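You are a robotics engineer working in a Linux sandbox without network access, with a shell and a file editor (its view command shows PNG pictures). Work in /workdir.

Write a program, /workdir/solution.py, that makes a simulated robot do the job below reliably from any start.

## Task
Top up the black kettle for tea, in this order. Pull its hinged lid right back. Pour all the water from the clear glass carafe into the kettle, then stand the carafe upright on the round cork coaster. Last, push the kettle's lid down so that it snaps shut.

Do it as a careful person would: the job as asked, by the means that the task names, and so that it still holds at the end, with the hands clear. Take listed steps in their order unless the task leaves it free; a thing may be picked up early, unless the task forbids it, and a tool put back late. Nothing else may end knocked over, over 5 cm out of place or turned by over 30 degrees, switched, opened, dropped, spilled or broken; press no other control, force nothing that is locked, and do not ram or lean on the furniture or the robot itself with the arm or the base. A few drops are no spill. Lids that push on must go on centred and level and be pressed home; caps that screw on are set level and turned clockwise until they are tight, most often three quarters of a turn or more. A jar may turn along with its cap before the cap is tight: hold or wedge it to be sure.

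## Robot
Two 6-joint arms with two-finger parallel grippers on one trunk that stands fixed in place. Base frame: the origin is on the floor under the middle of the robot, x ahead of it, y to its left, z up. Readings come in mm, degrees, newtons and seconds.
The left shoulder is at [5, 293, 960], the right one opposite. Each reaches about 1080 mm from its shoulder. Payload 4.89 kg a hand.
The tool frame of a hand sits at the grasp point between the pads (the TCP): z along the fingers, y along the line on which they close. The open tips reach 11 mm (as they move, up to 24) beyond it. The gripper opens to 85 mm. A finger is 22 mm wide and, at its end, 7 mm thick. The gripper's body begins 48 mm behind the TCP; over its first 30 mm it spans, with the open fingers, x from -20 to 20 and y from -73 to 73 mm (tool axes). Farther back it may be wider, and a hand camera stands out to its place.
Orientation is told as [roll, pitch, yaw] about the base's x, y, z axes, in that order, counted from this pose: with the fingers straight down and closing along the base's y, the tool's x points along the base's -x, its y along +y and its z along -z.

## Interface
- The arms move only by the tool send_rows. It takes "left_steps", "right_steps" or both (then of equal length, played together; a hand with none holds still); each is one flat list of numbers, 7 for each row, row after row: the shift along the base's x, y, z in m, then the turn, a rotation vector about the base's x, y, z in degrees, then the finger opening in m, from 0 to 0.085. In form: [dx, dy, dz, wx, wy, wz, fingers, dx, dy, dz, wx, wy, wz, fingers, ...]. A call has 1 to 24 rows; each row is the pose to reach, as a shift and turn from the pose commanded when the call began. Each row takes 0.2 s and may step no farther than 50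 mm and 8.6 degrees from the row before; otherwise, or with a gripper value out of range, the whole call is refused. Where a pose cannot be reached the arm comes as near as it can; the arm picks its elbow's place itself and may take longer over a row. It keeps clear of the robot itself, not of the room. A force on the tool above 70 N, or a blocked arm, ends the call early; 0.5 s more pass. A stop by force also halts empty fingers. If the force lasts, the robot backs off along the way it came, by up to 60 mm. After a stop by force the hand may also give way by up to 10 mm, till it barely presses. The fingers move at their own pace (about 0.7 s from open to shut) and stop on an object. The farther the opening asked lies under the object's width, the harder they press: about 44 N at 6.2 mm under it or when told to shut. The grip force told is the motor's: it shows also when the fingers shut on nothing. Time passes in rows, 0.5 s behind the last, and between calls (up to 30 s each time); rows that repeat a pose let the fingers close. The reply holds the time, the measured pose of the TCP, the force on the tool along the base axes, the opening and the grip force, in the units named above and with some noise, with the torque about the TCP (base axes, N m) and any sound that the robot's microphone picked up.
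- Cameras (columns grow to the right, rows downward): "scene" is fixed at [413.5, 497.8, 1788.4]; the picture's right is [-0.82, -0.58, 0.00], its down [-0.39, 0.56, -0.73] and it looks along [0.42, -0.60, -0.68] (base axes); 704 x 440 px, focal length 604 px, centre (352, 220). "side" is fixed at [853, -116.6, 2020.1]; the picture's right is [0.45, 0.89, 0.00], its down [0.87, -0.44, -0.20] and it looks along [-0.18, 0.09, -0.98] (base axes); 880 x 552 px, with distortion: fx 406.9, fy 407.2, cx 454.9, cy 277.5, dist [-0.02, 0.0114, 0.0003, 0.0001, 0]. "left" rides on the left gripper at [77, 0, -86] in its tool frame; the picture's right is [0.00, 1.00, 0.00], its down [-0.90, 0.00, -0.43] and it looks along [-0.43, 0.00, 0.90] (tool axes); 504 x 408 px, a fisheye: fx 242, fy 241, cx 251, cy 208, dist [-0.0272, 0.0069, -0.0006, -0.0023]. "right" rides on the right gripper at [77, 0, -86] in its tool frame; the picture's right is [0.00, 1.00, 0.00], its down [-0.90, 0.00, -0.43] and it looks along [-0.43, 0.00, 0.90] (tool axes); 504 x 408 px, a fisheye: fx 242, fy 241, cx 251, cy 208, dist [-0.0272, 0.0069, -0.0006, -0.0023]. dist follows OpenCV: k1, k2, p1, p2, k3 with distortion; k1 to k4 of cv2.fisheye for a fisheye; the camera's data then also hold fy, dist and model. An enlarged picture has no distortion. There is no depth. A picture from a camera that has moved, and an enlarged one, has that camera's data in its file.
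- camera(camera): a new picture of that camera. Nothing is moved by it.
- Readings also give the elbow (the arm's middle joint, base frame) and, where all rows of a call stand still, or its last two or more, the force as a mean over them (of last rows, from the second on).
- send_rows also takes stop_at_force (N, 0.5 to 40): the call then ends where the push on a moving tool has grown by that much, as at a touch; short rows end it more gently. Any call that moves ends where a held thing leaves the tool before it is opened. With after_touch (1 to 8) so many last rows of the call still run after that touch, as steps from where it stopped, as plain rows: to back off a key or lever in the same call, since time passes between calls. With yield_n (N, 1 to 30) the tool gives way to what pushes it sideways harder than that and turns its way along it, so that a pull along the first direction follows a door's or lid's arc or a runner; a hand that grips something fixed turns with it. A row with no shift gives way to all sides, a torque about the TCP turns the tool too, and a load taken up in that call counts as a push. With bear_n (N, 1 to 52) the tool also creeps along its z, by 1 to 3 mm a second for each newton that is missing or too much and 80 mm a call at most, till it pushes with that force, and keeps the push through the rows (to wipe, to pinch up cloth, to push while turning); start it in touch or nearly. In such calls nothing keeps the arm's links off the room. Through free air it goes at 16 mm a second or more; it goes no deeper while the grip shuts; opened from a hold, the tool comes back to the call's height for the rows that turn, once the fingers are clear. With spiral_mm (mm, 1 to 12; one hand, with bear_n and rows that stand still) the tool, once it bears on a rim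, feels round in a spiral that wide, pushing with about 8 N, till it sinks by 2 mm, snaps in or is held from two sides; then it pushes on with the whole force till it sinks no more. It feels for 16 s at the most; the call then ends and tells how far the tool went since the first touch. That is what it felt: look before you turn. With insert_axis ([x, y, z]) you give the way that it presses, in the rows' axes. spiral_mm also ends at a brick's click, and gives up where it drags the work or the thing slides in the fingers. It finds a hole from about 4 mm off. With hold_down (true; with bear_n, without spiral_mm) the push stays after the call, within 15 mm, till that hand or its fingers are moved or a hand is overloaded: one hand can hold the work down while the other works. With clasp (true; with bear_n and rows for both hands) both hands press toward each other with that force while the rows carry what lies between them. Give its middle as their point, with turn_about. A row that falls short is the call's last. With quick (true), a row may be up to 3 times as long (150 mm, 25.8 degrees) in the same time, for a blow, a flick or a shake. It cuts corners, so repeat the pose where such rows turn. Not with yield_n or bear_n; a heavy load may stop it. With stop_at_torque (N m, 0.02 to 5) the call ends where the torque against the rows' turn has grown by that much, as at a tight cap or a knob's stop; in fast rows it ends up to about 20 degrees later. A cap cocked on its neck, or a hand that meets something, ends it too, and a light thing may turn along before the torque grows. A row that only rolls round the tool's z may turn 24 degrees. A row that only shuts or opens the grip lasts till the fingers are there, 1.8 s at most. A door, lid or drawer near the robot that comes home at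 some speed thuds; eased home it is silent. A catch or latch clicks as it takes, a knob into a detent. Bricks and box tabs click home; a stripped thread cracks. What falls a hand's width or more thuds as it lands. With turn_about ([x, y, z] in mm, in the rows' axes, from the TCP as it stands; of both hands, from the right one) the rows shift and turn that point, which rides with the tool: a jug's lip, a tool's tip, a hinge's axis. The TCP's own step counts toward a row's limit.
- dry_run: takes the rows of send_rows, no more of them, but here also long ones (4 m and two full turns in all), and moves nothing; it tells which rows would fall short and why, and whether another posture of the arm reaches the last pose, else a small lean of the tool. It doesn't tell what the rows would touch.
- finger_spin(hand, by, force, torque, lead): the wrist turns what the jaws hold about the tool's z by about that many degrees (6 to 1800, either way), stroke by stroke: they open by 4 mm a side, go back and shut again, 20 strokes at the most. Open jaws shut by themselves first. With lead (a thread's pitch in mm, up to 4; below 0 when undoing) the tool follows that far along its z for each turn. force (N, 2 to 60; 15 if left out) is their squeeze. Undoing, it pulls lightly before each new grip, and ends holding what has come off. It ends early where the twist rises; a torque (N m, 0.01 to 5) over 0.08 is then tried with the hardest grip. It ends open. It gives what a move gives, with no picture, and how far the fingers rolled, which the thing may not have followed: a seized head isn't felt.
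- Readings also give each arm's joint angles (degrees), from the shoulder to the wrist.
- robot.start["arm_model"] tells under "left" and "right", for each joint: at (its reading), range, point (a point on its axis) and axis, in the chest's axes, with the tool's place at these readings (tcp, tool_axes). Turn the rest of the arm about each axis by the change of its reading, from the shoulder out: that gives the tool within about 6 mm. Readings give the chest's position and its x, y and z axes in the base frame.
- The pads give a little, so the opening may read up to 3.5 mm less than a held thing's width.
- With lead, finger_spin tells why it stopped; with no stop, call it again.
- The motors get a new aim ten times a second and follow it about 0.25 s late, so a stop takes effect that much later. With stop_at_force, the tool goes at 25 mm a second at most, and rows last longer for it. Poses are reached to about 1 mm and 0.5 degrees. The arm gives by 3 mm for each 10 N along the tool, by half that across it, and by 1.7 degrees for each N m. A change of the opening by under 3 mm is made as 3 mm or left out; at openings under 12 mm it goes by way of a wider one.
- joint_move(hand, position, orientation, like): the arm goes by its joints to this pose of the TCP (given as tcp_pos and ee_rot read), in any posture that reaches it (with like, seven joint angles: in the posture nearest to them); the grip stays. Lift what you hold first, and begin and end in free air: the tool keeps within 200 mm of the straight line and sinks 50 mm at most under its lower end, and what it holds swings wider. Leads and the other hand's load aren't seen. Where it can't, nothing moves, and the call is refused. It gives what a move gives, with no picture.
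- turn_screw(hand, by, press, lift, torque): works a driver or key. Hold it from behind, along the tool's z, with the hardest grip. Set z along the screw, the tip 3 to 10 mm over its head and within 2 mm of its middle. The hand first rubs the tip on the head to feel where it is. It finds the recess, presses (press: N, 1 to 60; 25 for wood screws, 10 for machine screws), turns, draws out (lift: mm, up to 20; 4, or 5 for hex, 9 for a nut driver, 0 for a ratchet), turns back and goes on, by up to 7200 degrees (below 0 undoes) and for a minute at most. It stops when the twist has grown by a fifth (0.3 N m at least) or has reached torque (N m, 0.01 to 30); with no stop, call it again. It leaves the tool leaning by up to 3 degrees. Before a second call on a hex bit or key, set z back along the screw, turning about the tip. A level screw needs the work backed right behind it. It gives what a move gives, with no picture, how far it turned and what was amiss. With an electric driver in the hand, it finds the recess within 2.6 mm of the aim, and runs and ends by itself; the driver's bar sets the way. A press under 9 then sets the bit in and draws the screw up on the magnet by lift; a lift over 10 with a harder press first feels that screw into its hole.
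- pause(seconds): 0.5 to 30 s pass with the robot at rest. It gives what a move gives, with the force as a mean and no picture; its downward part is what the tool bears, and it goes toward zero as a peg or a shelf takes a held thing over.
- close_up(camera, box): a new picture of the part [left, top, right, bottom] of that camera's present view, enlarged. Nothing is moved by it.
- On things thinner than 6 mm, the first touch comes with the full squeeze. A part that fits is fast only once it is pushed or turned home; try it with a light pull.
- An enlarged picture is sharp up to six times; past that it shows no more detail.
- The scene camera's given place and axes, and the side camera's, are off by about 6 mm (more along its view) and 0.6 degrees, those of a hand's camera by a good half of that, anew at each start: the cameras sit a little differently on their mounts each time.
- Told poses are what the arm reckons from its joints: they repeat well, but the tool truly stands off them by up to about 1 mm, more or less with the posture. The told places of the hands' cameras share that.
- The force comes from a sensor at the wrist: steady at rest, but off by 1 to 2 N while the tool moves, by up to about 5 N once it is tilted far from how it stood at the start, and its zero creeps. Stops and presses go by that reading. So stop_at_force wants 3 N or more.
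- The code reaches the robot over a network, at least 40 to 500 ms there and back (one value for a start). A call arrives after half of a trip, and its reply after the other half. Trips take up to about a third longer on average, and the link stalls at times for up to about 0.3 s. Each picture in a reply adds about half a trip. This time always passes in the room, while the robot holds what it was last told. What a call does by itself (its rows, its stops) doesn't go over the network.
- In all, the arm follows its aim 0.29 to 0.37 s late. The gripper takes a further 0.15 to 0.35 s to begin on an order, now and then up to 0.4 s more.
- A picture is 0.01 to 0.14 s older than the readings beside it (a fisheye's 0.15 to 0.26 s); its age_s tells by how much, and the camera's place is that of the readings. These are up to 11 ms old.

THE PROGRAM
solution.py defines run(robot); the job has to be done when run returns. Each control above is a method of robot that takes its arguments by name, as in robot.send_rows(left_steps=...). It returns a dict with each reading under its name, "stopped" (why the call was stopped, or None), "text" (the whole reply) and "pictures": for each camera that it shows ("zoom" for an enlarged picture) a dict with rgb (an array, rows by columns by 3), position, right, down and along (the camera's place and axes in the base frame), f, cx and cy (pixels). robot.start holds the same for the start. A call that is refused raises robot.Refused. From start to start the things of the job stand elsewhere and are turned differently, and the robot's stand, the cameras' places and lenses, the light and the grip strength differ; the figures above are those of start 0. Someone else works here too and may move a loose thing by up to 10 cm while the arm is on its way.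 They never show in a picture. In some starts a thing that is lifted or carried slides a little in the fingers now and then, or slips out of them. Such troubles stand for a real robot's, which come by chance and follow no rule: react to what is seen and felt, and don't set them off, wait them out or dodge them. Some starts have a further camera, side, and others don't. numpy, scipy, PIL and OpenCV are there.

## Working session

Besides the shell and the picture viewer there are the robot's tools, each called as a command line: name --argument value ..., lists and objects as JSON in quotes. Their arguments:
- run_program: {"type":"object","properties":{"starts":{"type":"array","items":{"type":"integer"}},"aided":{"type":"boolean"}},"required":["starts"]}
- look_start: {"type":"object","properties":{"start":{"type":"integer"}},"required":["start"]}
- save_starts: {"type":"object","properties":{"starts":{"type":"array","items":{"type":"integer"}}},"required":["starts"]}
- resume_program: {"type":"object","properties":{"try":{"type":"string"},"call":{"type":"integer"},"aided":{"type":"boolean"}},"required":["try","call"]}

Start 0 reads:
t: 0.0
left_tcp_pos: [360.5, 143.8, 1338.0]
left_ee_rot: [0.0, 0.0, 0.0]
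left_contact_force: [0.0, 0.0, 0.0]
left_moment: [0.0, 0.0, 0.0]
left_gripper_width: 85.2
left_finger_force: 0.0
left_joint angles: [23.4, -7.1, 0.0, 66.7, 59.6, 90.0, 23.4]
left_elbow: [8.9, 434.1, 1382.0]
right_tcp_pos: [343.4, -179.3, 1347.9]
right_ee_rot: [0.1, 0.1, 0.1]
right_contact_force: [0.0, 0.0, 0.0]
right_moment: [0.0, 0.0, 0.0]
right_gripper_width: 85.2
right_finger_force: 0.1
right_joint angles: [19.2, -11.1, 0.0, 68.2, 57.0, 89.9, 19.0]
right_elbow: [-18.9, -439.9, 1376.8]
chest position: [0.1, 0.2, 960.1]
chest axes: [[1.0, 0.0, 0.0], [0.0, 1.0, 0.0], [0.0, 0.0, 1.0]]
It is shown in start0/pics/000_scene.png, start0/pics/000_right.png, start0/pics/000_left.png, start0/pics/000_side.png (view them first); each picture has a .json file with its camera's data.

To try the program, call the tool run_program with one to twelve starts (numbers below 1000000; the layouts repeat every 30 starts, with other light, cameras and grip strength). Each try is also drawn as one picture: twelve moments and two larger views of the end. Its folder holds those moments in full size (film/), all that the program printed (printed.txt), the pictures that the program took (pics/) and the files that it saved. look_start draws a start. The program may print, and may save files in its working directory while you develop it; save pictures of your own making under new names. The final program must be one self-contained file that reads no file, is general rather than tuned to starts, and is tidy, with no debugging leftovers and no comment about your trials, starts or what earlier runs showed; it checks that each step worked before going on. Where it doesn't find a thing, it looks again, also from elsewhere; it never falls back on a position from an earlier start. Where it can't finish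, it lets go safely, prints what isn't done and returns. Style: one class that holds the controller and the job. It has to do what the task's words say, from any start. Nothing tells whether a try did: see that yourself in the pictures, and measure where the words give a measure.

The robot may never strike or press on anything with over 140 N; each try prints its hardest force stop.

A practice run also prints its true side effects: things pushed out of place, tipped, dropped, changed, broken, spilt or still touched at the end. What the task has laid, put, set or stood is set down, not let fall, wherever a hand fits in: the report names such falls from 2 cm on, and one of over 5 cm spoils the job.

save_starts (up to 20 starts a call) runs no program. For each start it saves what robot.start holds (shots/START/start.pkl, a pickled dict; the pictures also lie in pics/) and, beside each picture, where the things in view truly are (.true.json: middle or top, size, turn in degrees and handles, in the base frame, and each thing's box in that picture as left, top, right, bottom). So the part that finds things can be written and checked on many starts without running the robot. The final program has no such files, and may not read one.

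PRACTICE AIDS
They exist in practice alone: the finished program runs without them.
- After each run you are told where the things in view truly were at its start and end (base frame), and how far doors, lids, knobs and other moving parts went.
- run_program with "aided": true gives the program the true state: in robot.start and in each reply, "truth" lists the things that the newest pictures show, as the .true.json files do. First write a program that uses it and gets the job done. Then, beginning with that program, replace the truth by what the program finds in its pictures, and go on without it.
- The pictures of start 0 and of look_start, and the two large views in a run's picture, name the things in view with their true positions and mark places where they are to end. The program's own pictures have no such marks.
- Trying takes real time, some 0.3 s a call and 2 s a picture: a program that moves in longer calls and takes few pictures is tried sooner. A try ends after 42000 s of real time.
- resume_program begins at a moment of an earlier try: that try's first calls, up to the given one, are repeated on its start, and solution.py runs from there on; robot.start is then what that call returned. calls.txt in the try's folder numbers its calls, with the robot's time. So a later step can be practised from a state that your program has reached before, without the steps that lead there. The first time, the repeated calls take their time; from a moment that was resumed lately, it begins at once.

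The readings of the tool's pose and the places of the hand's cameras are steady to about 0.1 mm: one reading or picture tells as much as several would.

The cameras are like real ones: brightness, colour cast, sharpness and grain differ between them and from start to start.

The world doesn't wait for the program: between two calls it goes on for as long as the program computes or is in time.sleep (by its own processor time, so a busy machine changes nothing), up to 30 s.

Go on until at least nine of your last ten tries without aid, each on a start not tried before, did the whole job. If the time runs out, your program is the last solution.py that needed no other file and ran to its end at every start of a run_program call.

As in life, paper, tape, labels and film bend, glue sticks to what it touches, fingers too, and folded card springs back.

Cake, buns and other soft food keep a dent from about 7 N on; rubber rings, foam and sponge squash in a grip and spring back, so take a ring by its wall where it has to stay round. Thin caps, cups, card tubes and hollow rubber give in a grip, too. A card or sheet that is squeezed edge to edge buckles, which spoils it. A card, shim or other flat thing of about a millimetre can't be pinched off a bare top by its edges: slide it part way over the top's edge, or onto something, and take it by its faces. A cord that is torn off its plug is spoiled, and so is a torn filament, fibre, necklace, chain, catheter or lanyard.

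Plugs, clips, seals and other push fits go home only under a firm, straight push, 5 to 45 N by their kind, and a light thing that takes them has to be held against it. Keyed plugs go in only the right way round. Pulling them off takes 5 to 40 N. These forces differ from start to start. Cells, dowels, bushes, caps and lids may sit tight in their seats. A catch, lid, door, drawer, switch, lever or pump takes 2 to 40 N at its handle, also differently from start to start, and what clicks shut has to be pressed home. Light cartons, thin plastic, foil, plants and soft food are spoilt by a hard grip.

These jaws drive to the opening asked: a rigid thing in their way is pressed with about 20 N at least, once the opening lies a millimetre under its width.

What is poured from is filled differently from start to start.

```bash
cd /workdir && ls -laR . | head -50 && cat start0/pics/*.json | head -150; nproc; free -g; python3 -V; pip list 2>/dev/null | head -50
```

```text
.:
total 16
drwxr-xr-x  4 agent agent 4096 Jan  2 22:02 .
drwxr-xr-x 22 root  root  4096 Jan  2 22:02 ..
drwxr-xr-x  2 agent agent 4096 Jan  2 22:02 pics
drwxr-xr-x  3 agent agent 4096 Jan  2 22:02 start0

./pics:
total 8
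drwxr-xr-x 2 agent agent 4096 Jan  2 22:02 .
drwxr-xr-x 4 agent agent 4096 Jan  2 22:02 ..

./start0:
total 12
drwxr-xr-x 3 agent agent 4096 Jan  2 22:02 .
drwxr-xr-x 4 agent agent 4096 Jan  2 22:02 ..
drwxr-xr-x 2 agent agent 4096 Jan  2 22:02 pics

./start0/pics:
total 1616
drwxr-xr-x 2 agent agent   4096 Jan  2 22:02 .
drwxr-xr-x 3 agent agent   4096 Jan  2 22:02 ..
-rw-r--r-- 1 agent agent    272 Jan  1  1970 000_left.json
-rw-r--r-- 1 agent agent 303295 Jan  1  1970 000_left.png
-rw-r--r-- 1 agent agent    271 Jan  1  1970 000_right.json
-rw-r--r-- 1 agent agent 302680 Jan  1  1970 000_right.png
-rw-r--r-- 1 agent agent    191 Jan  1  1970 000_scene.json
-rw-r--r-- 1 agent agent 449954 Jan  1  1970 000_scene.png
-rw-r--r-- 1 agent agent    267 Jan  1  1970 000_side.json
-rw-r--r-- 1 agent agent 567303 Jan  1  1970 000_side.png
{"position": [283.0, 143.6, 1424.9], "right": [-0.0001, 1.0, -0.0013], "down": [0.9029, 0.0007, 0.4299], "along": [0.4299, -0.0011, -0.9028], "f": 242.0, "cx": 251.0, "cy": 208.0, "fy": 241.0, "dist": [-0.0272, 0.0069, -0.0006, -0.0023], "model": "fisheye", "age_s": 0.25}{"position": [266.8, -179.7, 1433.7], "right": [-0.0032, 1.0, -0.0003], "down": [0.9035, 0.003, 0.4286], "along": [0.4286, 0.001, -0.9035], "f": 242.0, "cx": 251.0, "cy": 208.0, "fy": 241.0, "dist": [-0.0272, 0.0069, -0.0006, -0.0023], "model": "fisheye", "age_s": 0.179}{"position": [413.5, 497.8, 1788.4], "right": [-0.818, -0.5753, 0.0], "down": [-0.391, 0.5559, -0.7336], "along": [0.422, -0.6, -0.6796], "f": 604.4, "cx": 352.0, "cy": 220.0, "age_s": 0.022}{"position": [853.0, -116.6, 2020.1], "right": [0.4511, 0.8925, 0.0], "down": [0.8746, -0.442, -0.1994], "along": [-0.178, 0.09, -0.9799], "f": 406.9, "cx": 454.9, "cy": 277.5, "fy": 407.2, "dist": [-0.02, 0.0114, 0.0003, 0.0001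, 0], "model": "radial", "age_s": 0.04}2
               total        used        free      shared  buff/cache   available
Mem:               3           0           3           0           0           3
Swap:              0           0           0
Python 3.13.15
```

View /workdir/start0/pics/000_scene.png

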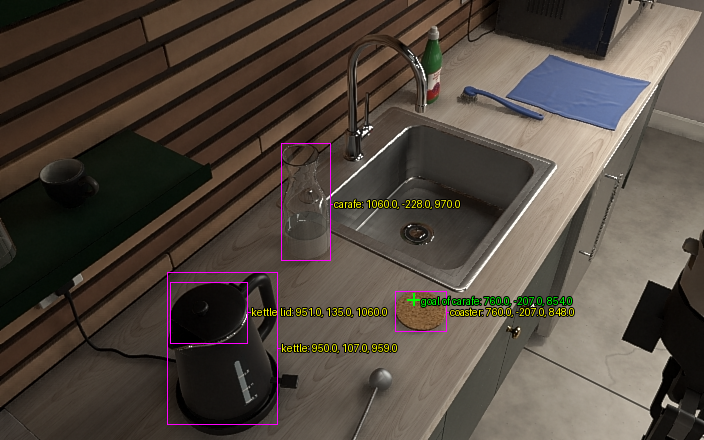

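View /workdir/start0/pics/000_right.png

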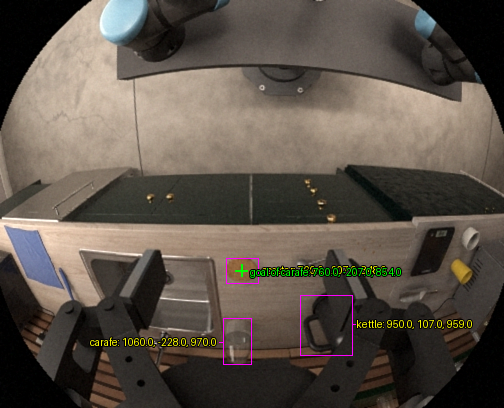

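View /workdir/start0/pics/000_left.png

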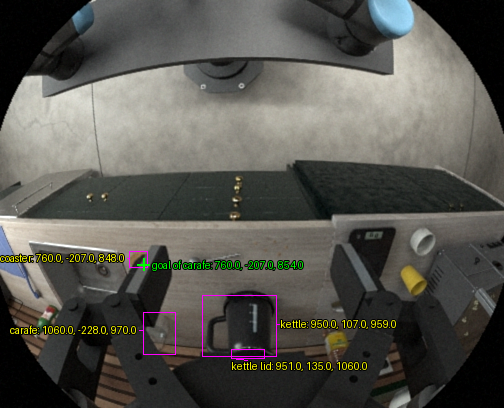

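View /workdir/start0/pics/000_side.png

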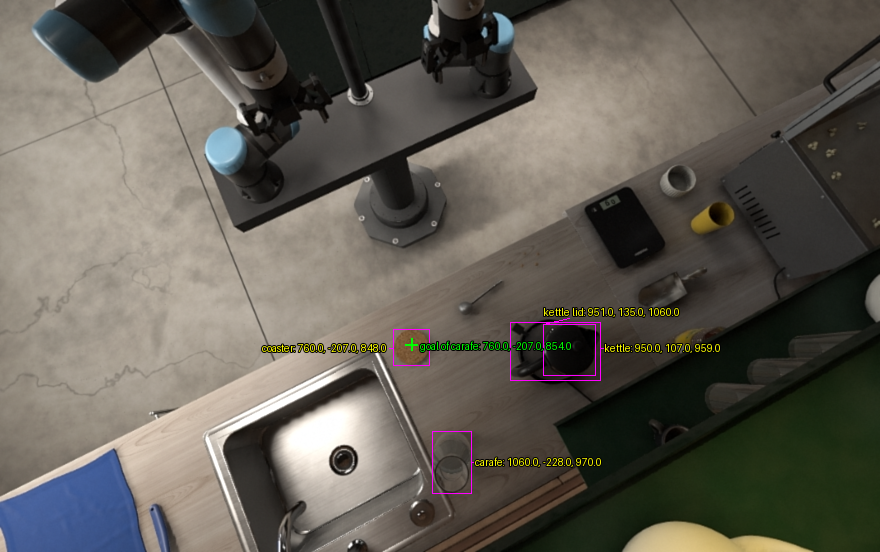

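save_starts --starts '[0,1,2,3,4,5,6,7,8,9,10,11,12,13,14,15,16,17,18,19]'

```text
shots/0: start.pkl, pics/000_scene.true.json, pics/000_right.true.json, pics/000_left.true.json, pics/000_side.true.json
shots/1: start.pkl, pics/000_scene.true.json, pics/000_right.true.json, pics/000_left.true.json, pics/000_side.true.json
shots/2: start.pkl, pics/000_scene.true.json, pics/000_right.true.json, pics/000_left.true.json, pics/000_side.true.json
shots/3: start.pkl, pics/000_scene.true.json, pics/000_right.true.json, pics/000_left.true.json, pics/000_side.true.json
shots/4: start.pkl, pics/000_scene.true.json, pics/000_right.true.json, pics/000_left.true.json, pics/000_side.true.json
shots/5: start.pkl, pics/000_scene.true.json, pics/000_right.true.json, pics/000_left.true.json, pics/000_side.true.json
shots/6: start.pkl, pics/000_scene.true.json, pics/000_right.true.json, pics/000_left.true.json, pics/000_side.true.json
shots/7: start.pkl, pics/000_scene.true.json, pics/000_right.true.json, pics/000_left.true.json, pics/000_side.true.json
shots/8: start.pkl, pics/000_scene.true.json, pics/000_right.true.json, pics/000_left.true.json, pics/000_side.true.json
shots/9: start.pkl, pics/000_scene.true.json, pics/000_right.true.json, pics/000_left.true.json, pics/000_side.true.json
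shots/10: start.pkl, pics/000_scene.true.json, pics/000_right.true.json, pics/000_left.true.json, pics/000_side.true.json
shots/11: start.pkl, pics/000_scene.true.json, pics/000_right.true.json, pics/000_left.true.json, pics/000_side.true.json
shots/12: start.pkl, pics/000_scene.true.json, pics/000_right.true.json, pics/000_left.true.json, pics/000_side.true.json
shots/13: start.pkl, pics/000_scene.true.json, pics/000_right.true.json, pics/000_left.true.json, pics/000_side.true.json
shots/14: start.pkl, pics/000_scene.true.json, pics/000_right.true.json, pics/000_left.true.json, pics/000_side.true.json
shots/15: start.pkl, pics/000_scene.true.json, pics/000_right.true.json, pics/000_left.true.json, pics/000_side.true.json
shots/16: start.pkl, pics/000_scene.true.json, pics/000_right.true.json, pics/000_left.true.json, pics/000_side.true.json
shots/17: start.pkl, pics/000_scene.true.json, pics/000_right.true.json, pics/000_left.true.json, pics/000_side.true.json
shots/18: start.pkl, pics/000_scene.true.json, pics/000_right.true.json, pics/000_left.true.json, pics/000_side.true.json
shots/19: start.pkl, pics/000_scene.true.json, pics/000_right.true.json, pics/000_left.true.json, pics/000_side.true.json
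```

```bash
cd /workdir && python3 -c "
import numpy, scipy, cv2, PIL; print(numpy.__version__, scipy.__version__, cv2.__version__, PIL.__version__)"; python3 -c "import matplotlib; print(matplotlib.__version__)"; python3 -c "import sklearn"; python3 -c "import torch"; which gcc g++
```

```text
2.3.5 1.16.1 4.12.0 12.3.0
Traceback (most recent call last):
  File "<string>", line 1, in <module>
    import matplotlib; print(matplotlib.__version__)
    ^^^^^^^^^^^^^^^^^
ModuleNotFoundError: No module named 'matplotlib'
Traceback (most recent call last):
  File "<string>", line 1, in <module>
    import sklearn
ModuleNotFoundError: No module named 'sklearn'
Traceback (most recent call last):
  File "<string>", line 1, in <module>
    import torch
ModuleNotFoundError: No module named 'torch'
which: no gcc in (/usr/local/sbin:/usr/local/bin:/usr/sbin:/usr/bin:/sbin:/bin)
which: no g++ in (/usr/local/sbin:/usr/local/bin:/usr/sbin:/usr/bin:/sbin:/bin)
```

```bash
cd /workdir && ls shots/0 shots/0/pics && cat shots/0/pics/000_scene.true.json; echo; cat shots/0/pics/000_side.true.json; echo; python3 -c "
import pickle, pprint
d=pickle.load(open('shots/0/start.pkl','rb'))
for k,v in d.items():
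    if k=='pictures':
        for c,p in v.items(): print(c,{a:(b if a!='rgb' else b.shape) for a,b in p.items()})
    else: print(k, ':', v)
"
```

```text
shots/0:
pics
start.pkl

shots/0/pics:
000_left.json
000_left.png
000_left.true.json
000_right.json
000_right.png
000_right.true.json
000_scene.json
000_scene.png
000_scene.true.json
000_side.json
000_side.png
000_side.true.json
{"time_s": 0.0, "things": [{"name": "kettle lid", "centre": [951.0, 135.0, 1060.0], "handles": [[950.0, 151.0, 1083.0]], "moves": "turns", "axis": [1.0, 0.0, 0.0], "pivot": [950.0, 76.0, 1060.0], "now": -0.0, "shut_open": [0.0, 82.0], "box": [170, 282, 247, 343]}, {"name": "carafe", "centre": [1060.0, -228.0, 970.0], "size": [98.0, 98.0, 250.0], "yaw": 68.0, "tilt": 0, "foot_top_z": [845.0, 1095.0], "box": [281, 143, 330, 260]}, {"name": "kettle", "centre": [950.0, 107.0, 959.0], "size": [219.0, 156.0, 196.0], "yaw": -90.0, "tilt": 0, "foot_top_z": [861.0, 1057.0], "handles": [[950.0, 13.0, 974.0]], "box": [167, 272, 277, 424]}, {"name": "coaster", "centre": [760.0, -207.0, 848.0], "size": [100.0, 100.0, 6.0], "yaw": 62.0, "tilt": 0, "foot_top_z": [845.0, 851.0], "box": [395, 291, 446, 331]}]}
{"time_s": 0.0, "things": [{"name": "kettle lid", "centre": [951.0, 135.0, 1060.0], "handles": [[950.0, 151.0, 1083.0]], "moves": "turns", "axis": [1.0, 0.0, 0.0], "pivot": [950.0, 76.0, 1060.0], "now": -0.0, "shut_open": [0.0, 82.0], "box": [543, 324, 595, 375]}, {"name": "carafe", "centre": [1060.0, -228.0, 970.0], "size": [98.0, 98.0, 250.0], "yaw": 68.0, "tilt": 0, "foot_top_z": [845.0, 1095.0], "box": [432, 431, 471, 493]}, {"name": "kettle", "centre": [950.0, 107.0, 959.0], "size": [219.0, 156.0, 196.0], "yaw": -90.0, "tilt": 0, "foot_top_z": [861.0, 1057.0], "handles": [[950.0, 13.0, 974.0]], "box":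 [510, 322, 600, 380]}, {"name": "coaster", "centre": [760.0, -207.0, 848.0], "size": [100.0, 100.0, 6.0], "yaw": 62.0, "tilt": 0, "foot_top_z": [845.0, 851.0], "box": [393, 329, 429, 365]}]}
stopped : None
text : t: 0.0
left_tcp_pos: [360.5, 143.8, 1338.0]
left_ee_rot: [0.0, 0.0, 0.0]
left_contact_force: [0.0, 0.0, 0.0]
left_moment: [0.0, 0.0, 0.0]
left_gripper_width: 85.2
left_finger_force: 0.0
left_joint angles: [23.4, -7.1, 0.0, 66.7, 59.6, 90.0, 23.4]
left_elbow: [8.9, 434.1, 1382.0]
right_tcp_pos: [343.4, -179.3, 1347.9]
right_ee_rot: [0.1, 0.1, 0.1]
right_contact_force: [0.0, 0.0, 0.0]
right_moment: [0.0, 0.0, 0.0]
right_gripper_width: 85.2
right_finger_force: 0.1
right_joint angles: [19.2, -11.1, 0.0, 68.2, 57.0, 89.9, 19.0]
right_elbow: [-18.9, -439.9, 1376.8]
chest position: [0.1, 0.2, 960.1]
chest axes: [[1.0, 0.0, 0.0], [0.0, 1.0, 0.0], [0.0, 0.0, 1.0]]
t : 0.0
left_tcp_pos : [360.5, 143.8, 1338.0]
left_ee_rot : [0.0, 0.0, 0.0]
left_contact_force : [0.0, 0.0, 0.0]
left_moment : [0.0, 0.0, 0.0]
left_gripper_width : 85.2
left_finger_force : 0.0
left_joint angles : [23.4, -7.1, 0.0, 66.7, 59.6, 90.0, 23.4]
left_elbow : [8.9, 434.1, 1382.0]
right_tcp_pos : [343.4, -179.3, 1347.9]
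right_ee_rot : [0.1, 0.1, 0.1]
right_contact_force : [0.0, 0.0, 0.0]
right_moment : [0.0, 0.0, 0.0]
right_gripper_width : 85.2
right_finger_force : 0.1
right_joint angles : [19.2, -11.1, 0.0, 68.2, 57.0, 89.9, 19.0]
right_elbow : [-18.9, -439.9, 1376.8]
chest position : [0.1, 0.2, 960.1]
chest axes : [[1.0, 0.0, 0.0], [0.0, 1.0, 0.0], [0.0, 0.0, 1.0]]
scene {'position': array([ 413.5,  497.8, 1788.4]), 'right': array([-0.818 , -0.5753,  0.    ]), 'down': array([-0.391 ,  0.5559, -0.7336]), 'along': array([ 0.422 , -0.6   , -0.6796]), 'f': 604.4, 'cx': 352.0, 'cy': 220.0, 'age_s': 0.022, 'rgb': (440, 704, 3)}
right {'position': array([ 266.8, -179.7, 1433.7]), 'right': array([-3.2e-03,  1.0e+00, -3.0e-04]), 'down': array([0.9035, 0.003 , 0.4286]), 'along': array([ 0.4286,  0.001 , -0.9035]), 'f': 242.0, 'cx': 251.0, 'cy': 208.0, 'fy': 241.0, 'dist': array([-0.0272,  0.0069, -0.0006, -0.0023]), 'model': 'fisheye', 'age_s': 0.179, 'rgb': (408, 504, 3)}
left {'position': array([ 283. ,  143.6, 1424.9]), 'right': array([-1.0e-04,  1.0e+00, -1.3e-03]), 'down': array([9.029e-01, 7.000e-04, 4.299e-01]), 'along': array([ 0.4299, -0.0011, -0.9028]), 'f': 242.0, 'cx': 251.0, 'cy': 208.0, 'fy': 241.0, 'dist': array([-0.0272,  0.0069, -0.0006, -0.0023]), 'model': 'fisheye', 'age_s': 0.25, 'rgb': (408, 504, 3)}
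side {'position': array([ 853. , -116.6, 2020.1]), 'right': array([0.4511, 0.8925, 0.    ]), 'down': array([ 0.8746, -0.442 , -0.1994]), 'along': array([-0.178 ,  0.09  , -0.9799]), 'f': 406.9, 'cx': 454.9, 'cy': 277.5, 'fy': 407.2, 'dist': array([-0.02  ,  0.0114,  0.0003,  0.0001,  0.    ]), 'model': 'radial', 'age_s': 0.04, 'rgb': (552, 880, 3)}
arm_model : {'left': {'at': [23.42, -7.1, 0.0, 66.73, 59.58, 89.99, 23.39], 'range': [[-170.0, 170.0], [-95.0, 112.0], [0.0, 0.0], [2.0, 164.0], [-66.0, 273.0], [-170.0, 170.0], [-175.0, 175.0]], 'point': [[60.0, 420.0, 0.0], [5.2, 293.4, 0.0], [5.2, 293.4, 0.0], [9.0, 434.5, 421.7], [319.4, 300.0, 619.9], [268.9, 183.5, 619.9], [360.6, 143.8, 519.9]], 'axis': [[0.0, 0.0, -1.0], [0.3974, 0.9176, 0.0], [0.0, 0.0, 0.0], [0.3974, 0.9176, 0.0], [-0.3974, -0.9176, 0.0], [0.9176, -0.3974, -0.0008], [0.0008, -0.0001, 1.0]], 'slides': [False, False, False, False, False, False, False], 'tcp': [360.5, 143.8, 377.8], 'tool_axes': [[-1.0, 0.0006, 0.0008], [0.0006, 1.0, 0.0001], [-0.0008, 0.0001, -1.0]]}, 'right': {'at': [19.16, -11.08, 0.0, 68.15, 56.98, 89.91, 19.03], 'range': [[-170.0, 170.0], [-95.0, 112.0], [0.0, 0.0], [2.0, 164.0], [-66.0, 273.0], [-170.0, 170.0], [-175.0, 175.0]], 'point': [[60.0, -420.0, 0.0], [14.7, -289.6, 0.0], [14.7, -289.6, 0.0], [-19.5, -440.2, 417.1], [291.3, -332.2, 630.2], [249.6, -212.3, 630.2], [343.9, -179.3, 530.0]], 'axis': [[0.0, 0.0, 1.0], [-0.3282, 0.9446, 0.0], [0.0, 0.0, 0.0], [-0.3282, 0.9446, 0.0], [0.3282, -0.9446, 0.0], [-0.9446, -0.3282, 0.0015], [-0.0019, 0.001, -1.0]], 'slides': [False, False, False, False, False, False, False], 'tcp': [343.6, -179.2, 388.0], 'tool_axes': [[-1.0, -0.0023, 0.0019], [-0.0023, 1.0, 0.0011], [-0.0019, 0.001, -1.0]]}}
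```

```bash
cd /workdir && mkdir -p view && python3 -c "
import pickle, numpy as np, cv2
for g in range(4):
    ims=[]
    for s in range(g*6,min(20,g*6+6)):
        d=pickle.load(open(f'shots/{s}/start.pkl','rb'))
        im=d['pictures']['scene']['rgb'].copy()
        print(s, im.shape, list(d['pictures']))
        im=cv2.resize(im,(704,440))
        cv2.putText(im,str(s),(5,25),0,0.9,(255,255,0),2)
        ims.append(im)
    while len(ims)<6: ims.append(np.zeros_like(ims[0]))
    m=np.vstack([np.hstack(ims[i:i+2]) for i in (0,2,4)])
    cv2.imwrite(f'view/scenes{g}.png',m[...,::-1])
"
```

```text
0 (440, 704, 3) ['scene', 'right', 'left', 'side']
1 (440, 704, 3) ['scene', 'right', 'left', 'side']
2 (440, 704, 3) ['scene', 'right', 'left', 'side']
3 (440, 704, 3) ['scene', 'right', 'left', 'side']
4 (440, 704, 3) ['scene', 'right', 'left', 'side']
5 (440, 704, 3) ['scene', 'right', 'left', 'side']
6 (440, 704, 3) ['scene', 'right', 'left', 'side']
7 (440, 704, 3) ['scene', 'right', 'left', 'side']
8 (440, 704, 3) ['scene', 'right', 'left', 'side']
9 (440, 704, 3) ['scene', 'right', 'left', 'side']
10 (440, 704, 3) ['scene', 'right', 'left', 'side']
11 (440, 704, 3) ['scene', 'right', 'left', 'side']
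12 (440, 704, 3) ['scene', 'right', 'left', 'side']
13 (440, 704, 3) ['scene', 'right', 'left', 'side']
14 (440, 704, 3) ['scene', 'right', 'left', 'side']
15 (440, 704, 3) ['scene', 'right', 'left', 'side']
16 (440, 704, 3) ['scene', 'right', 'left', 'side']
17 (440, 704, 3) ['scene', 'right', 'left', 'side']
18 (440, 704, 3) ['scene', 'right', 'left', 'side']
19 (440, 704, 3) ['scene', 'right', 'left', 'side']
```

View /workdir/view/scenes0.png

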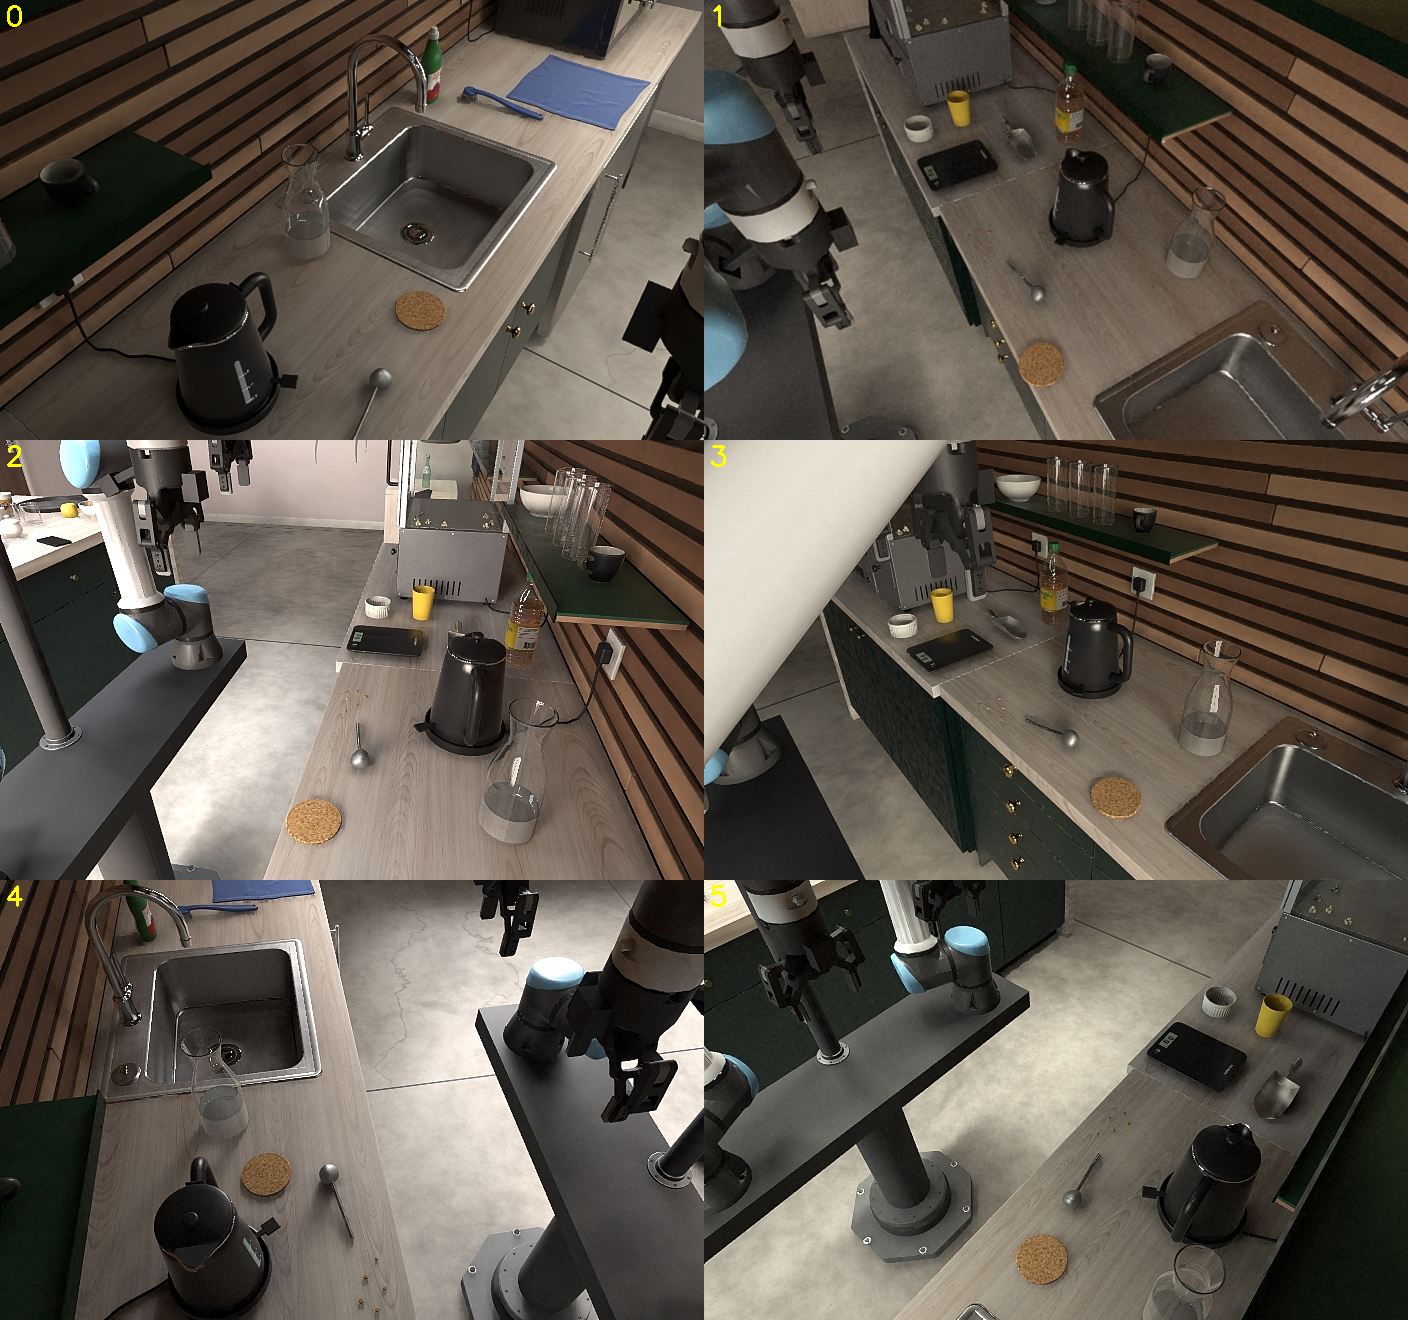

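View /workdir/view/scenes1.png

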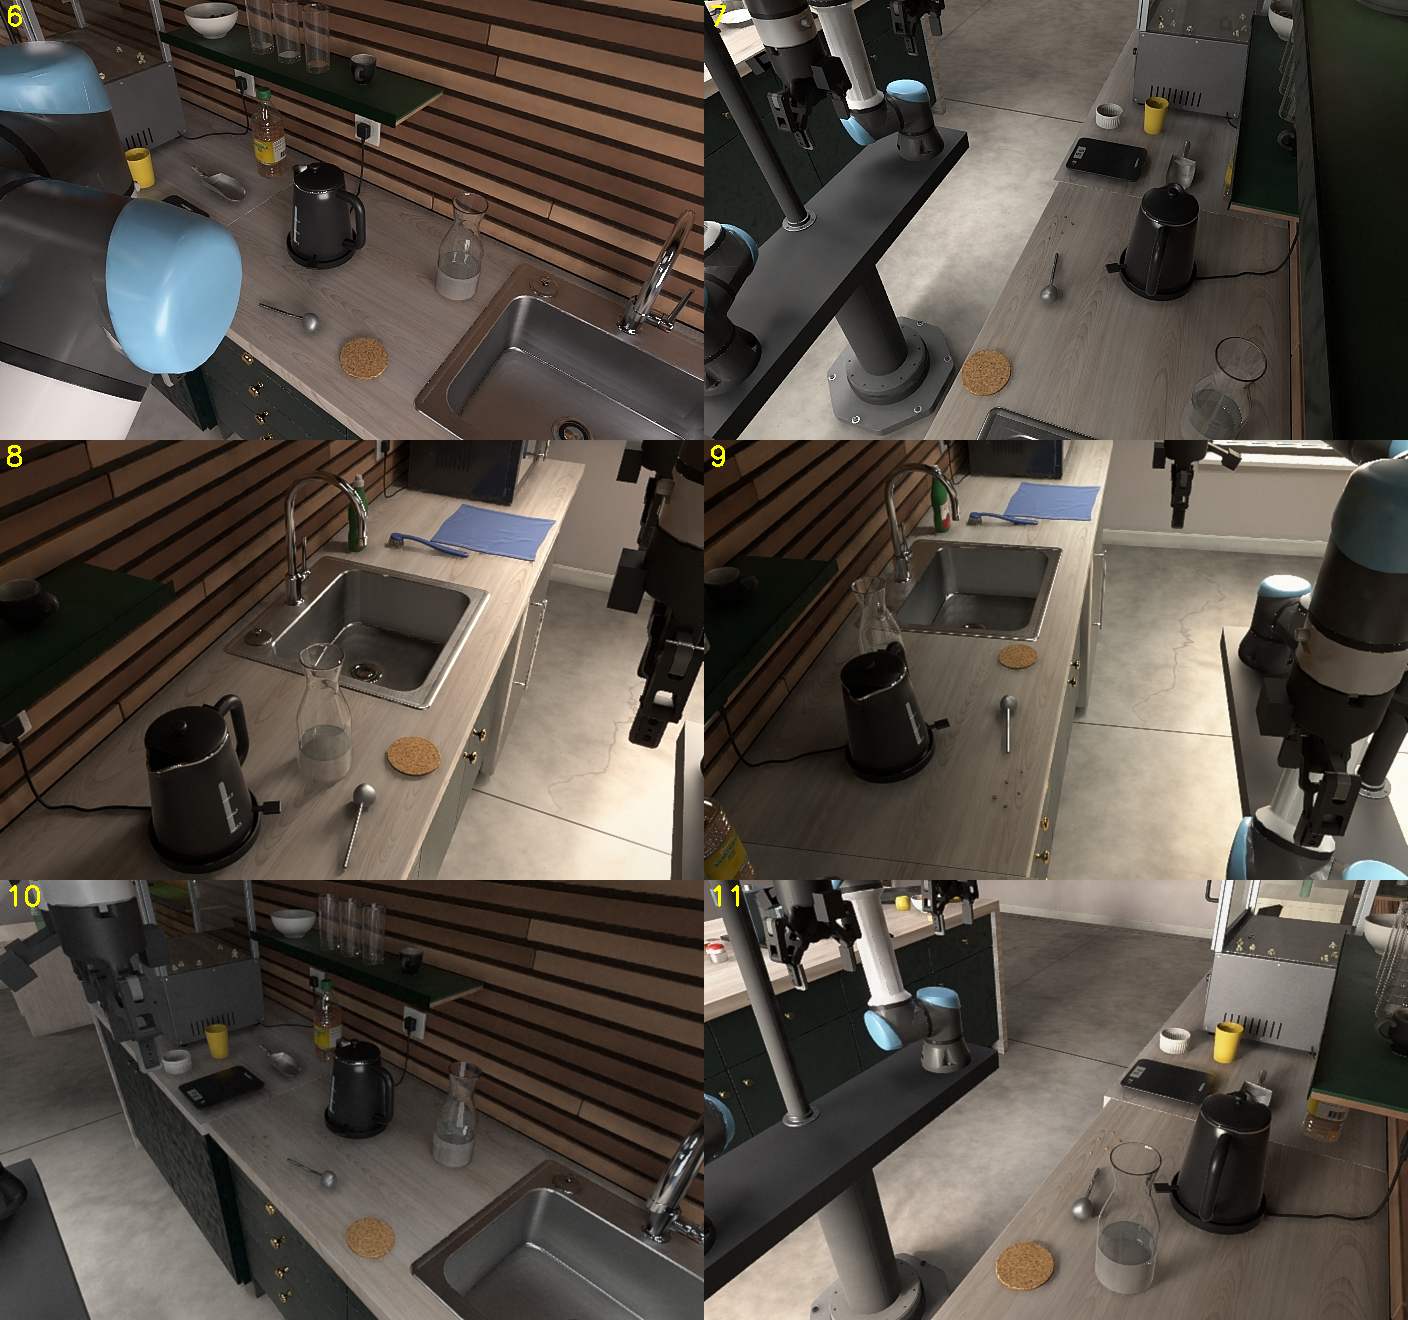

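View /workdir/view/scenes2.png

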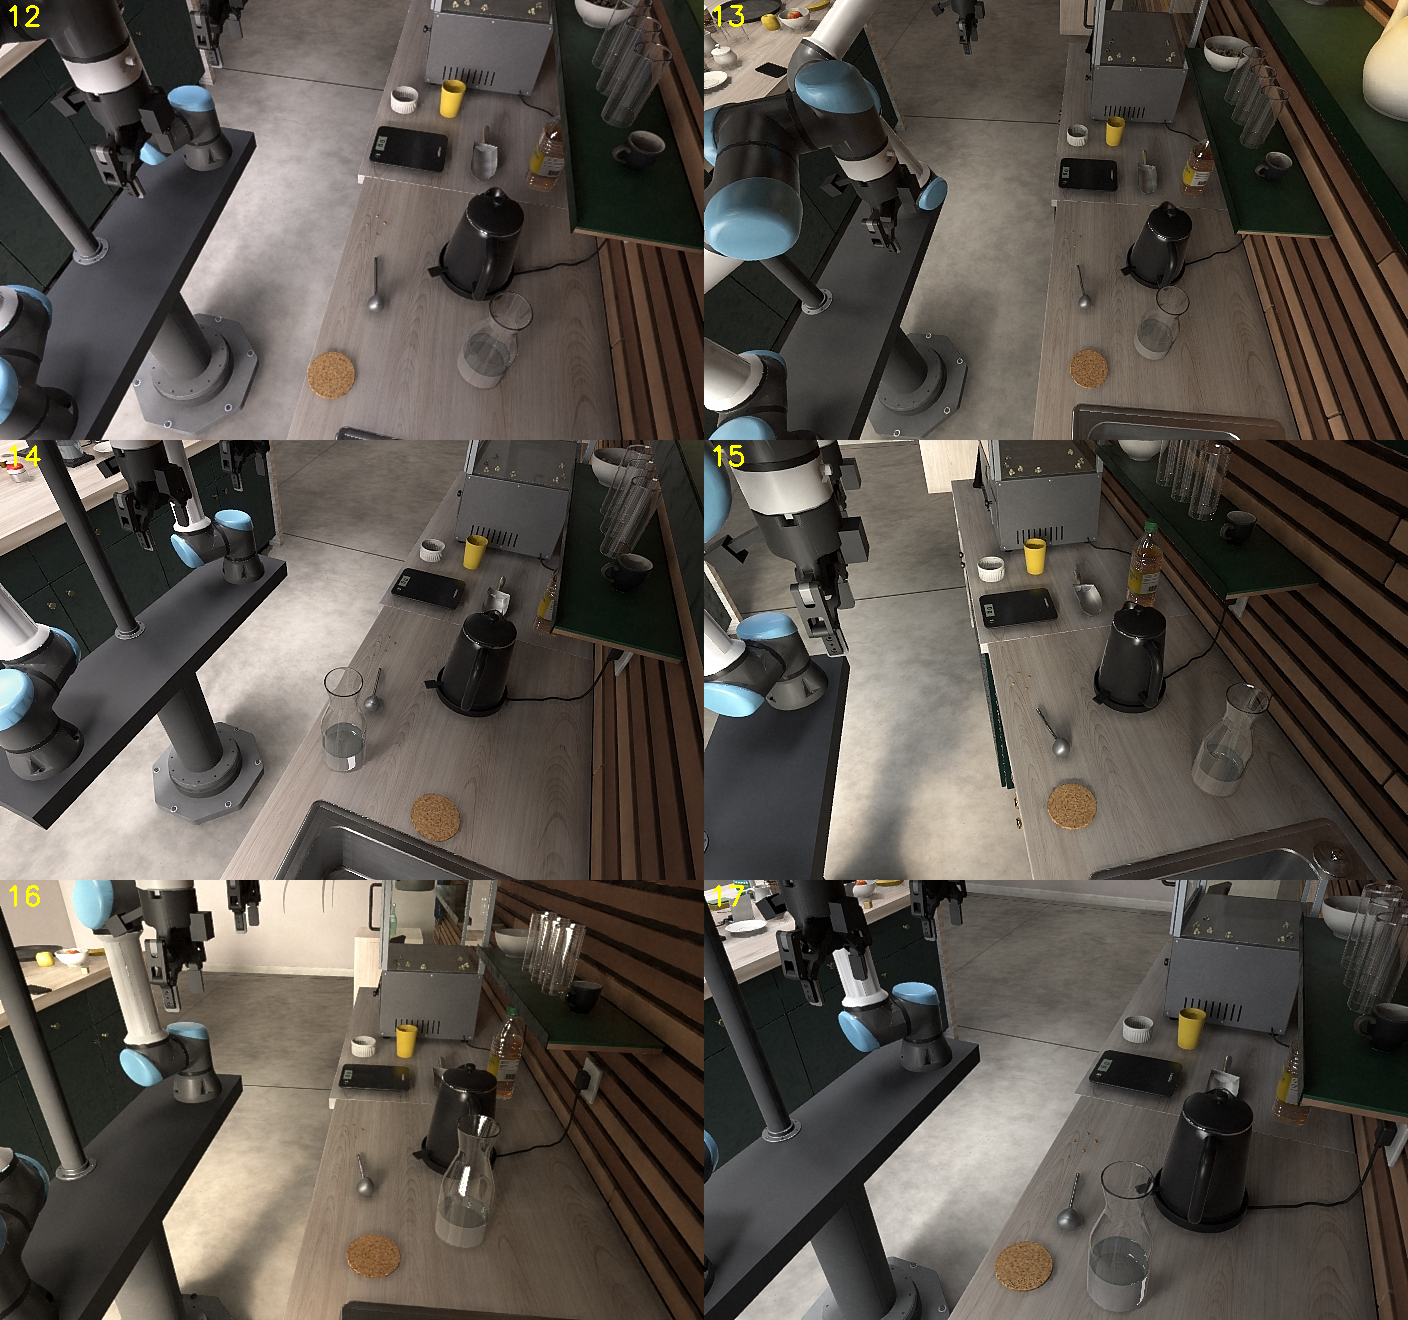

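```bash
cd /workdir && cat > tr.py <<'E'
import json,glob,pickle,numpy as np
def truth(s):
    T={}
    for f in sorted(glob.glob(f'/workdir/shots/{s}/pics/*.true.json')):
        for t in json.load(open(f))['things']: T.setdefault(t['name'],t)
    return T
def start(s): return pickle.load(open(f'/workdir/shots/{s}/start.pkl','rb'))
E
python3 -c "
from tr import *
for s in range(20):
    T=truth(s); d=start(s)
    k=T['kettle'];l=T['kettle lid'];c=T['carafe'];o=T['coaster']
    print(s,'K',k['centre'],k['size'],k['yaw'],k['foot_top_z'],'piv',l['pivot'],'knob',l['handles'][0],l['shut_open'],'| C',c['centre'],c['size'],'| O',o['centre'],o['size'], [n for n in T if n not in ('kettle','kettle lid','carafe','coaster')])
for s in range(20):
    d=start(s)
    print(s,d['chest position'],d['left_tcp_pos'],d['right_tcp_pos'],d['pictures']['scene']['position'],d['pictures']['scene']['f'],d['pictures']['side']['position'],d['pictures']['side']['rgb'].shape,d['pictures']['left']['f'], d['pictures']['left'].get('model'))
"
```

```text
0 K [950.0, 107.0, 959.0] [219.0, 156.0, 196.0] -90.0 [861.0, 1057.0] piv [950.0, 76.0, 1060.0] knob [950.0, 151.0, 1083.0] [0.0, 82.0] | C [1060.0, -228.0, 970.0] [98.0, 98.0, 250.0] | O [760.0, -207.0, 848.0] [100.0, 100.0, 6.0] []
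1 K [900.0, 57.0, 959.0] [219.0, 156.0, 196.0] -90.0 [861.0, 1057.0] piv [900.0, 26.0, 1060.0] knob [900.0, 101.0, 1083.0] [0.0, 82.0] | C [1062.0, -166.0, 970.0] [98.0, 98.0, 250.0] | O [609.0, -224.0, 848.0] [100.0, 100.0, 6.0] []
2 K [850.0, 107.0, 959.0] [219.0, 156.0, 196.0] -90.0 [861.0, 1057.0] piv [850.0, 76.0, 1060.0] knob [850.0, 151.0, 1083.0] [0.0, 82.0] | C [915.0, -124.0, 970.0] [98.0, 98.0, 250.0] | O [573.0, -178.0, 848.0] [100.0, 100.0, 6.0] []
3 K [850.0, 57.0, 959.0] [219.0, 156.0, 196.0] -90.0 [861.0, 1057.0] piv [850.0, 26.0, 1060.0] knob [850.0, 101.0, 1083.0] [0.0, 82.0] | C [861.0, -259.0, 970.0] [98.0, 98.0, 250.0] | O [599.0, -241.0, 848.0] [100.0, 100.0, 6.0] []
4 K [850.0, 57.0, 959.0] [219.0, 156.0, 196.0] -90.0 [861.0, 1057.0] piv [850.0, 26.0, 1060.0] knob [850.0, 101.0, 1083.0] [0.0, 82.0] | C [836.0, -248.0, 970.0] [98.0, 98.0, 250.0] | O [757.0, -100.0, 848.0] [100.0, 100.0, 6.0] []
5 K [950.0, 157.0, 959.0] [219.0, 156.0, 196.0] -90.0 [861.0, 1057.0] piv [950.0, 126.0, 1060.0] knob [950.0, 201.0, 1083.0] [0.0, 82.0] | C [1014.0, -46.0, 970.0] [98.0, 98.0, 250.0] | O [761.0, -104.0, 848.0] [100.0, 100.0, 6.0] []
6 K [950.0, 107.0, 959.0] [219.0, 156.0, 196.0] -90.0 [861.0, 1057.0] piv [950.0, 76.0, 1060.0] knob [950.0, 151.0, 1083.0] [0.0, 82.0] | C [1034.0, -204.0, 970.0] [98.0, 98.0, 250.0] | O [741.0, -158.0, 848.0] [100.0, 100.0, 6.0] []
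7 K [900.0, 57.0, 959.0] [219.0, 156.0, 196.0] -90.0 [861.0, 1057.0] piv [900.0, 26.0, 1060.0] knob [900.0, 101.0, 1083.0] [0.0, 82.0] | C [1055.0, -263.0, 970.0] [98.0, 98.0, 250.0] | O [623.0, -284.0, 848.0] [100.0, 100.0, 6.0] []
8 K [900.0, 107.0, 959.0] [219.0, 156.0, 196.0] -90.0 [861.0, 1057.0] piv [900.0, 76.0, 1060.0] knob [900.0, 151.0, 1083.0] [0.0, 82.0] | C [785.0, -73.0, 970.0] [98.0, 98.0, 250.0] | O [642.0, -160.0, 848.0] [100.0, 100.0, 6.0] []
9 K [900.0, 57.0, 959.0] [219.0, 156.0, 196.0] -90.0 [861.0, 1057.0] piv [900.0, 26.0, 1060.0] knob [900.0, 101.0, 1083.0] [0.0, 82.0] | C [1000.0, -159.0, 970.0] [98.0, 98.0, 250.0] | O [700.0, -268.0, 848.0] [100.0, 100.0, 6.0] []
10 K [900.0, 57.0, 959.0] [219.0, 156.0, 196.0] -90.0 [861.0, 1057.0] piv [900.0, 26.0, 1060.0] knob [900.0, 101.0, 1083.0] [0.0, 82.0] | C [983.0, -182.0, 970.0] [98.0, 98.0, 250.0] | O [657.0, -244.0, 848.0] [100.0, 100.0, 6.0] []
11 K [950.0, 107.0, 959.0] [219.0, 156.0, 196.0] -90.0 [861.0, 1057.0] piv [950.0, 76.0, 1060.0] knob [950.0, 151.0, 1083.0] [0.0, 82.0] | C [853.0, -108.0, 970.0] [98.0, 98.0, 250.0] | O [698.0, -175.0, 848.0] [100.0, 100.0, 6.0] []
12 K [900.0, 107.0, 959.0] [219.0, 156.0, 196.0] -90.0 [861.0, 1057.0] piv [900.0, 76.0, 1060.0] knob [900.0, 151.0, 1083.0] [0.0, 82.0] | C [926.0, -110.0, 970.0] [98.0, 98.0, 250.0] | O [623.0, -198.0, 848.0] [100.0, 100.0, 6.0] []
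13 K [950.0, 157.0, 959.0] [219.0, 156.0, 196.0] -90.0 [861.0, 1057.0] piv [950.0, 126.0, 1060.0] knob [950.0, 201.0, 1083.0] [0.0, 82.0] | C [918.0, -71.0, 970.0] [98.0, 98.0, 250.0] | O [749.0, -154.0, 848.0] [100.0, 100.0, 6.0] []
14 K [950.0, 107.0, 959.0] [219.0, 156.0, 196.0] -90.0 [861.0, 1057.0] piv [950.0, 76.0, 1060.0] knob [950.0, 151.0, 1083.0] [0.0, 82.0] | C [723.0, -172.0, 970.0] [98.0, 98.0, 250.0] | O [955.0, -234.0, 848.0] [100.0, 100.0, 6.0] []
15 K [900.0, 157.0, 959.0] [219.0, 156.0, 196.0] -90.0 [861.0, 1057.0] piv [900.0, 126.0, 1060.0] knob [900.0, 201.0, 1083.0] [0.0, 82.0] | C [985.0, -108.0, 970.0] [98.0, 98.0, 250.0] | O [673.0, -104.0, 848.0] [100.0, 100.0, 6.0] []
16 K [850.0, 57.0, 959.0] [219.0, 156.0, 196.0] -90.0 [861.0, 1057.0] piv [850.0, 26.0, 1060.0] knob [850.0, 101.0, 1083.0] [0.0, 82.0] | C [826.0, -164.0, 970.0] [98.0, 98.0, 250.0] | O [659.0, -243.0, 848.0] [100.0, 100.0, 6.0] []
17 K [900.0, 57.0, 959.0] [219.0, 156.0, 196.0] -90.0 [861.0, 1057.0] piv [900.0, 26.0, 1060.0] knob [900.0, 101.0, 1083.0] [0.0, 82.0] | C [803.0, -166.0, 970.0] [98.0, 98.0, 250.0] | O [643.0, -181.0, 848.0] [100.0, 100.0, 6.0] []
18 K [900.0, 57.0, 959.0] [219.0, 156.0, 196.0] -90.0 [861.0, 1057.0] piv [900.0, 26.0, 1060.0] knob [900.0, 101.0, 1083.0] [0.0, 82.0] | C [825.0, -246.0, 970.0] [98.0, 98.0, 250.0] | O [663.0, -161.0, 848.0] [100.0, 100.0, 6.0] []
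19 K [950.0, 107.0, 959.0] [219.0, 156.0, 196.0] -90.0 [861.0, 1057.0] piv [950.0, 76.0, 1060.0] knob [950.0, 151.0, 1083.0] [0.0, 82.0] | C [1016.0, -128.0, 970.0] [98.0, 98.0, 250.0] | O [706.0, -238.0, 848.0] [100.0, 100.0, 6.0] []
0 [0.1, 0.2, 960.1] [360.5, 143.8, 1338.0] [343.4, -179.3, 1347.9] [ 413.5  497.8 1788.4] 604.4 [ 853.  -116.6 2020.1] (552, 880, 3) 242.0 fisheye
1 [-0.1, 0.0, 960.1] [372.3, 108.9, 1344.4] [338.9, -188.0, 1305.6] [ 440.  -584.7 1783.3] 443.3 [ 927.6 -231.2 1974.9] (552, 880, 3) 242.0 fisheye
2 [0.0, -0.2, 960.2] [359.5, 146.1, 1364.6] [369.4, -119.0, 1306.3] [ 740.1 -754.3 1524.3] 471.2 [ 842.1 -189.7 1924.4] (552, 880, 3) 242.0 fisheye
3 [-0.2, -0.0, 960.1] [360.2, 144.5, 1306.2] [354.5, -156.4, 1340.4] [ 124.2 -613.3 1531.5] 440.1 [ 684.  -317.1 1926.6] (552, 880, 3) 242.0 fisheye
4 [0.0, 0.0, 960.0] [356.1, 153.6, 1368.0] [355.0, -157.0, 1339.3] [ 663.8  482.8 1804.8] 546.3 [ 734.3 -244.2 1975.9] (552, 880, 3) 242.0 fisheye
5 [0.0, 0.1, 959.9] [358.1, 149.6, 1305.7] [365.2, -128.3, 1305.8] [1019.9 -391.  1805.7] 503.5 [1026.5  170.7 2294.8] (552, 880, 3) 242.0 fisheye
6 [0.1, -0.0, 959.9] [346.8, 174.5, 1351.8] [346.9, -175.5, 1305.9] [ 219.1 -527.2 1719.4] 510.7 [ 841.1 -106.5 2034. ] (552, 880, 3) 242.0 fisheye
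7 [-0.1, 0.0, 959.9] [376.4, 96.0, 1342.7] [341.9, -182.6, 1305.8] [ 922.7 -713.7 1746.5] 490.8 [ 836.5 -470.8 2305.6] (552, 880, 3) 242.0 fisheye
8 [0.2, 0.2, 959.8] [349.5, 169.1, 1347.3] [368.8, -119.5, 1347.4] [ 416.   623.6 1667.7] 604.4 [ 675.4  -80.9 1978.5] (552, 880, 3) 242.0 fisheye
9 [-0.0, 0.2, 959.8] [265.6, 529.4, 1326.3] [359.5, -145.6, 1306.1] [ 436.4  916.8 1758.5] 604.4 [ 873.8  -34.6 2148.9] (552, 880, 3) 242.0 fisheye
10 [-0.0, 0.0, 960.0] [368.1, 122.6, 1305.6] [339.0, -189.1, 1359.0] [ 244.5 -684.1 1578. ] 448.2 [ 905.9 -138.  1968.7] (552, 880, 3) 242.0 fisheye
11 [0.0, 0.1, 960.0] [350.4, 166.6, 1306.1] [354.1, -158.7, 1306.1] [1028.5 -670.  1568.1] 518.7 [ 816.8   74.  1968.2] (552, 880, 3) 242.0 fisheye
12 [-0.1, 0.1, 960.1] [361.4, 141.1, 1366.4] [360.4, -143.5, 1343.1] [ 747.7 -553.2 1808.8] 466.6 [ 927.4   56.9 2308.1] (552, 880, 3) 242.0 fisheye
13 [-0.1, 0.0, 960.2] [336.3, 647.0, 1306.2] [377.5, -91.8, 1330.1] [ 683.1 -492.3 1866.2] 382.3 [ 807.9  131.4 2131.4] (552, 880, 3) 242.0 fisheye
14 [-0.1, 0.2, 959.9] [367.0, 127.2, 1306.2] [361.1, -141.5, 1305.6] [ 935.1 -653.5 1683.1] 421.9 [ 859.5 -305.7 2292.2] (552, 880, 3) 242.0 fisheye
15 [0.0, -0.0, 960.1] [341.4, 183.9, 1325.7] [375.8, -93.5, 1357.4] [ 522.9 -575.5 1696.8] 465.2 [ 916.9  -88.1 1941.3] (552, 880, 3) 242.0 fisheye
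16 [-0.0, -0.1, 960.0] [363.7, 134.5, 1363.7] [348.6, -170.9, 1305.8] [ 658.7 -835.9 1517.5] 457.3 [ 843.8 -334.  1910.5] (552, 880, 3) 242.0 fisheye
17 [-0.1, -0.2, 959.9] [362.8, 137.6, 1305.5] [360.3, -145.0, 1305.4] [ 896.3 -685.6 1598.4] 520.0 [ 839.7 -168.1 1926.2] (552, 880, 3) 242.0 fisheye
18 [-0.2, -0.0, 960.1] [360.3, 144.8, 1340.1] [358.4, -149.4, 1306.0] [ 638.7 -616.4 1806.1] 541.6 [ 994.2 -132.9 2298.5] (552, 880, 3) 242.0 fisheye
19 [0.0, -0.3, 959.9] [364.8, 132.9, 1306.0] [365.1, -129.7, 1306.3] [ 890.5 -740.8 1625.4] 485.0 [ 838.9  -26.5 1986.2] (552, 880, 3) 242.0 fisheye
```

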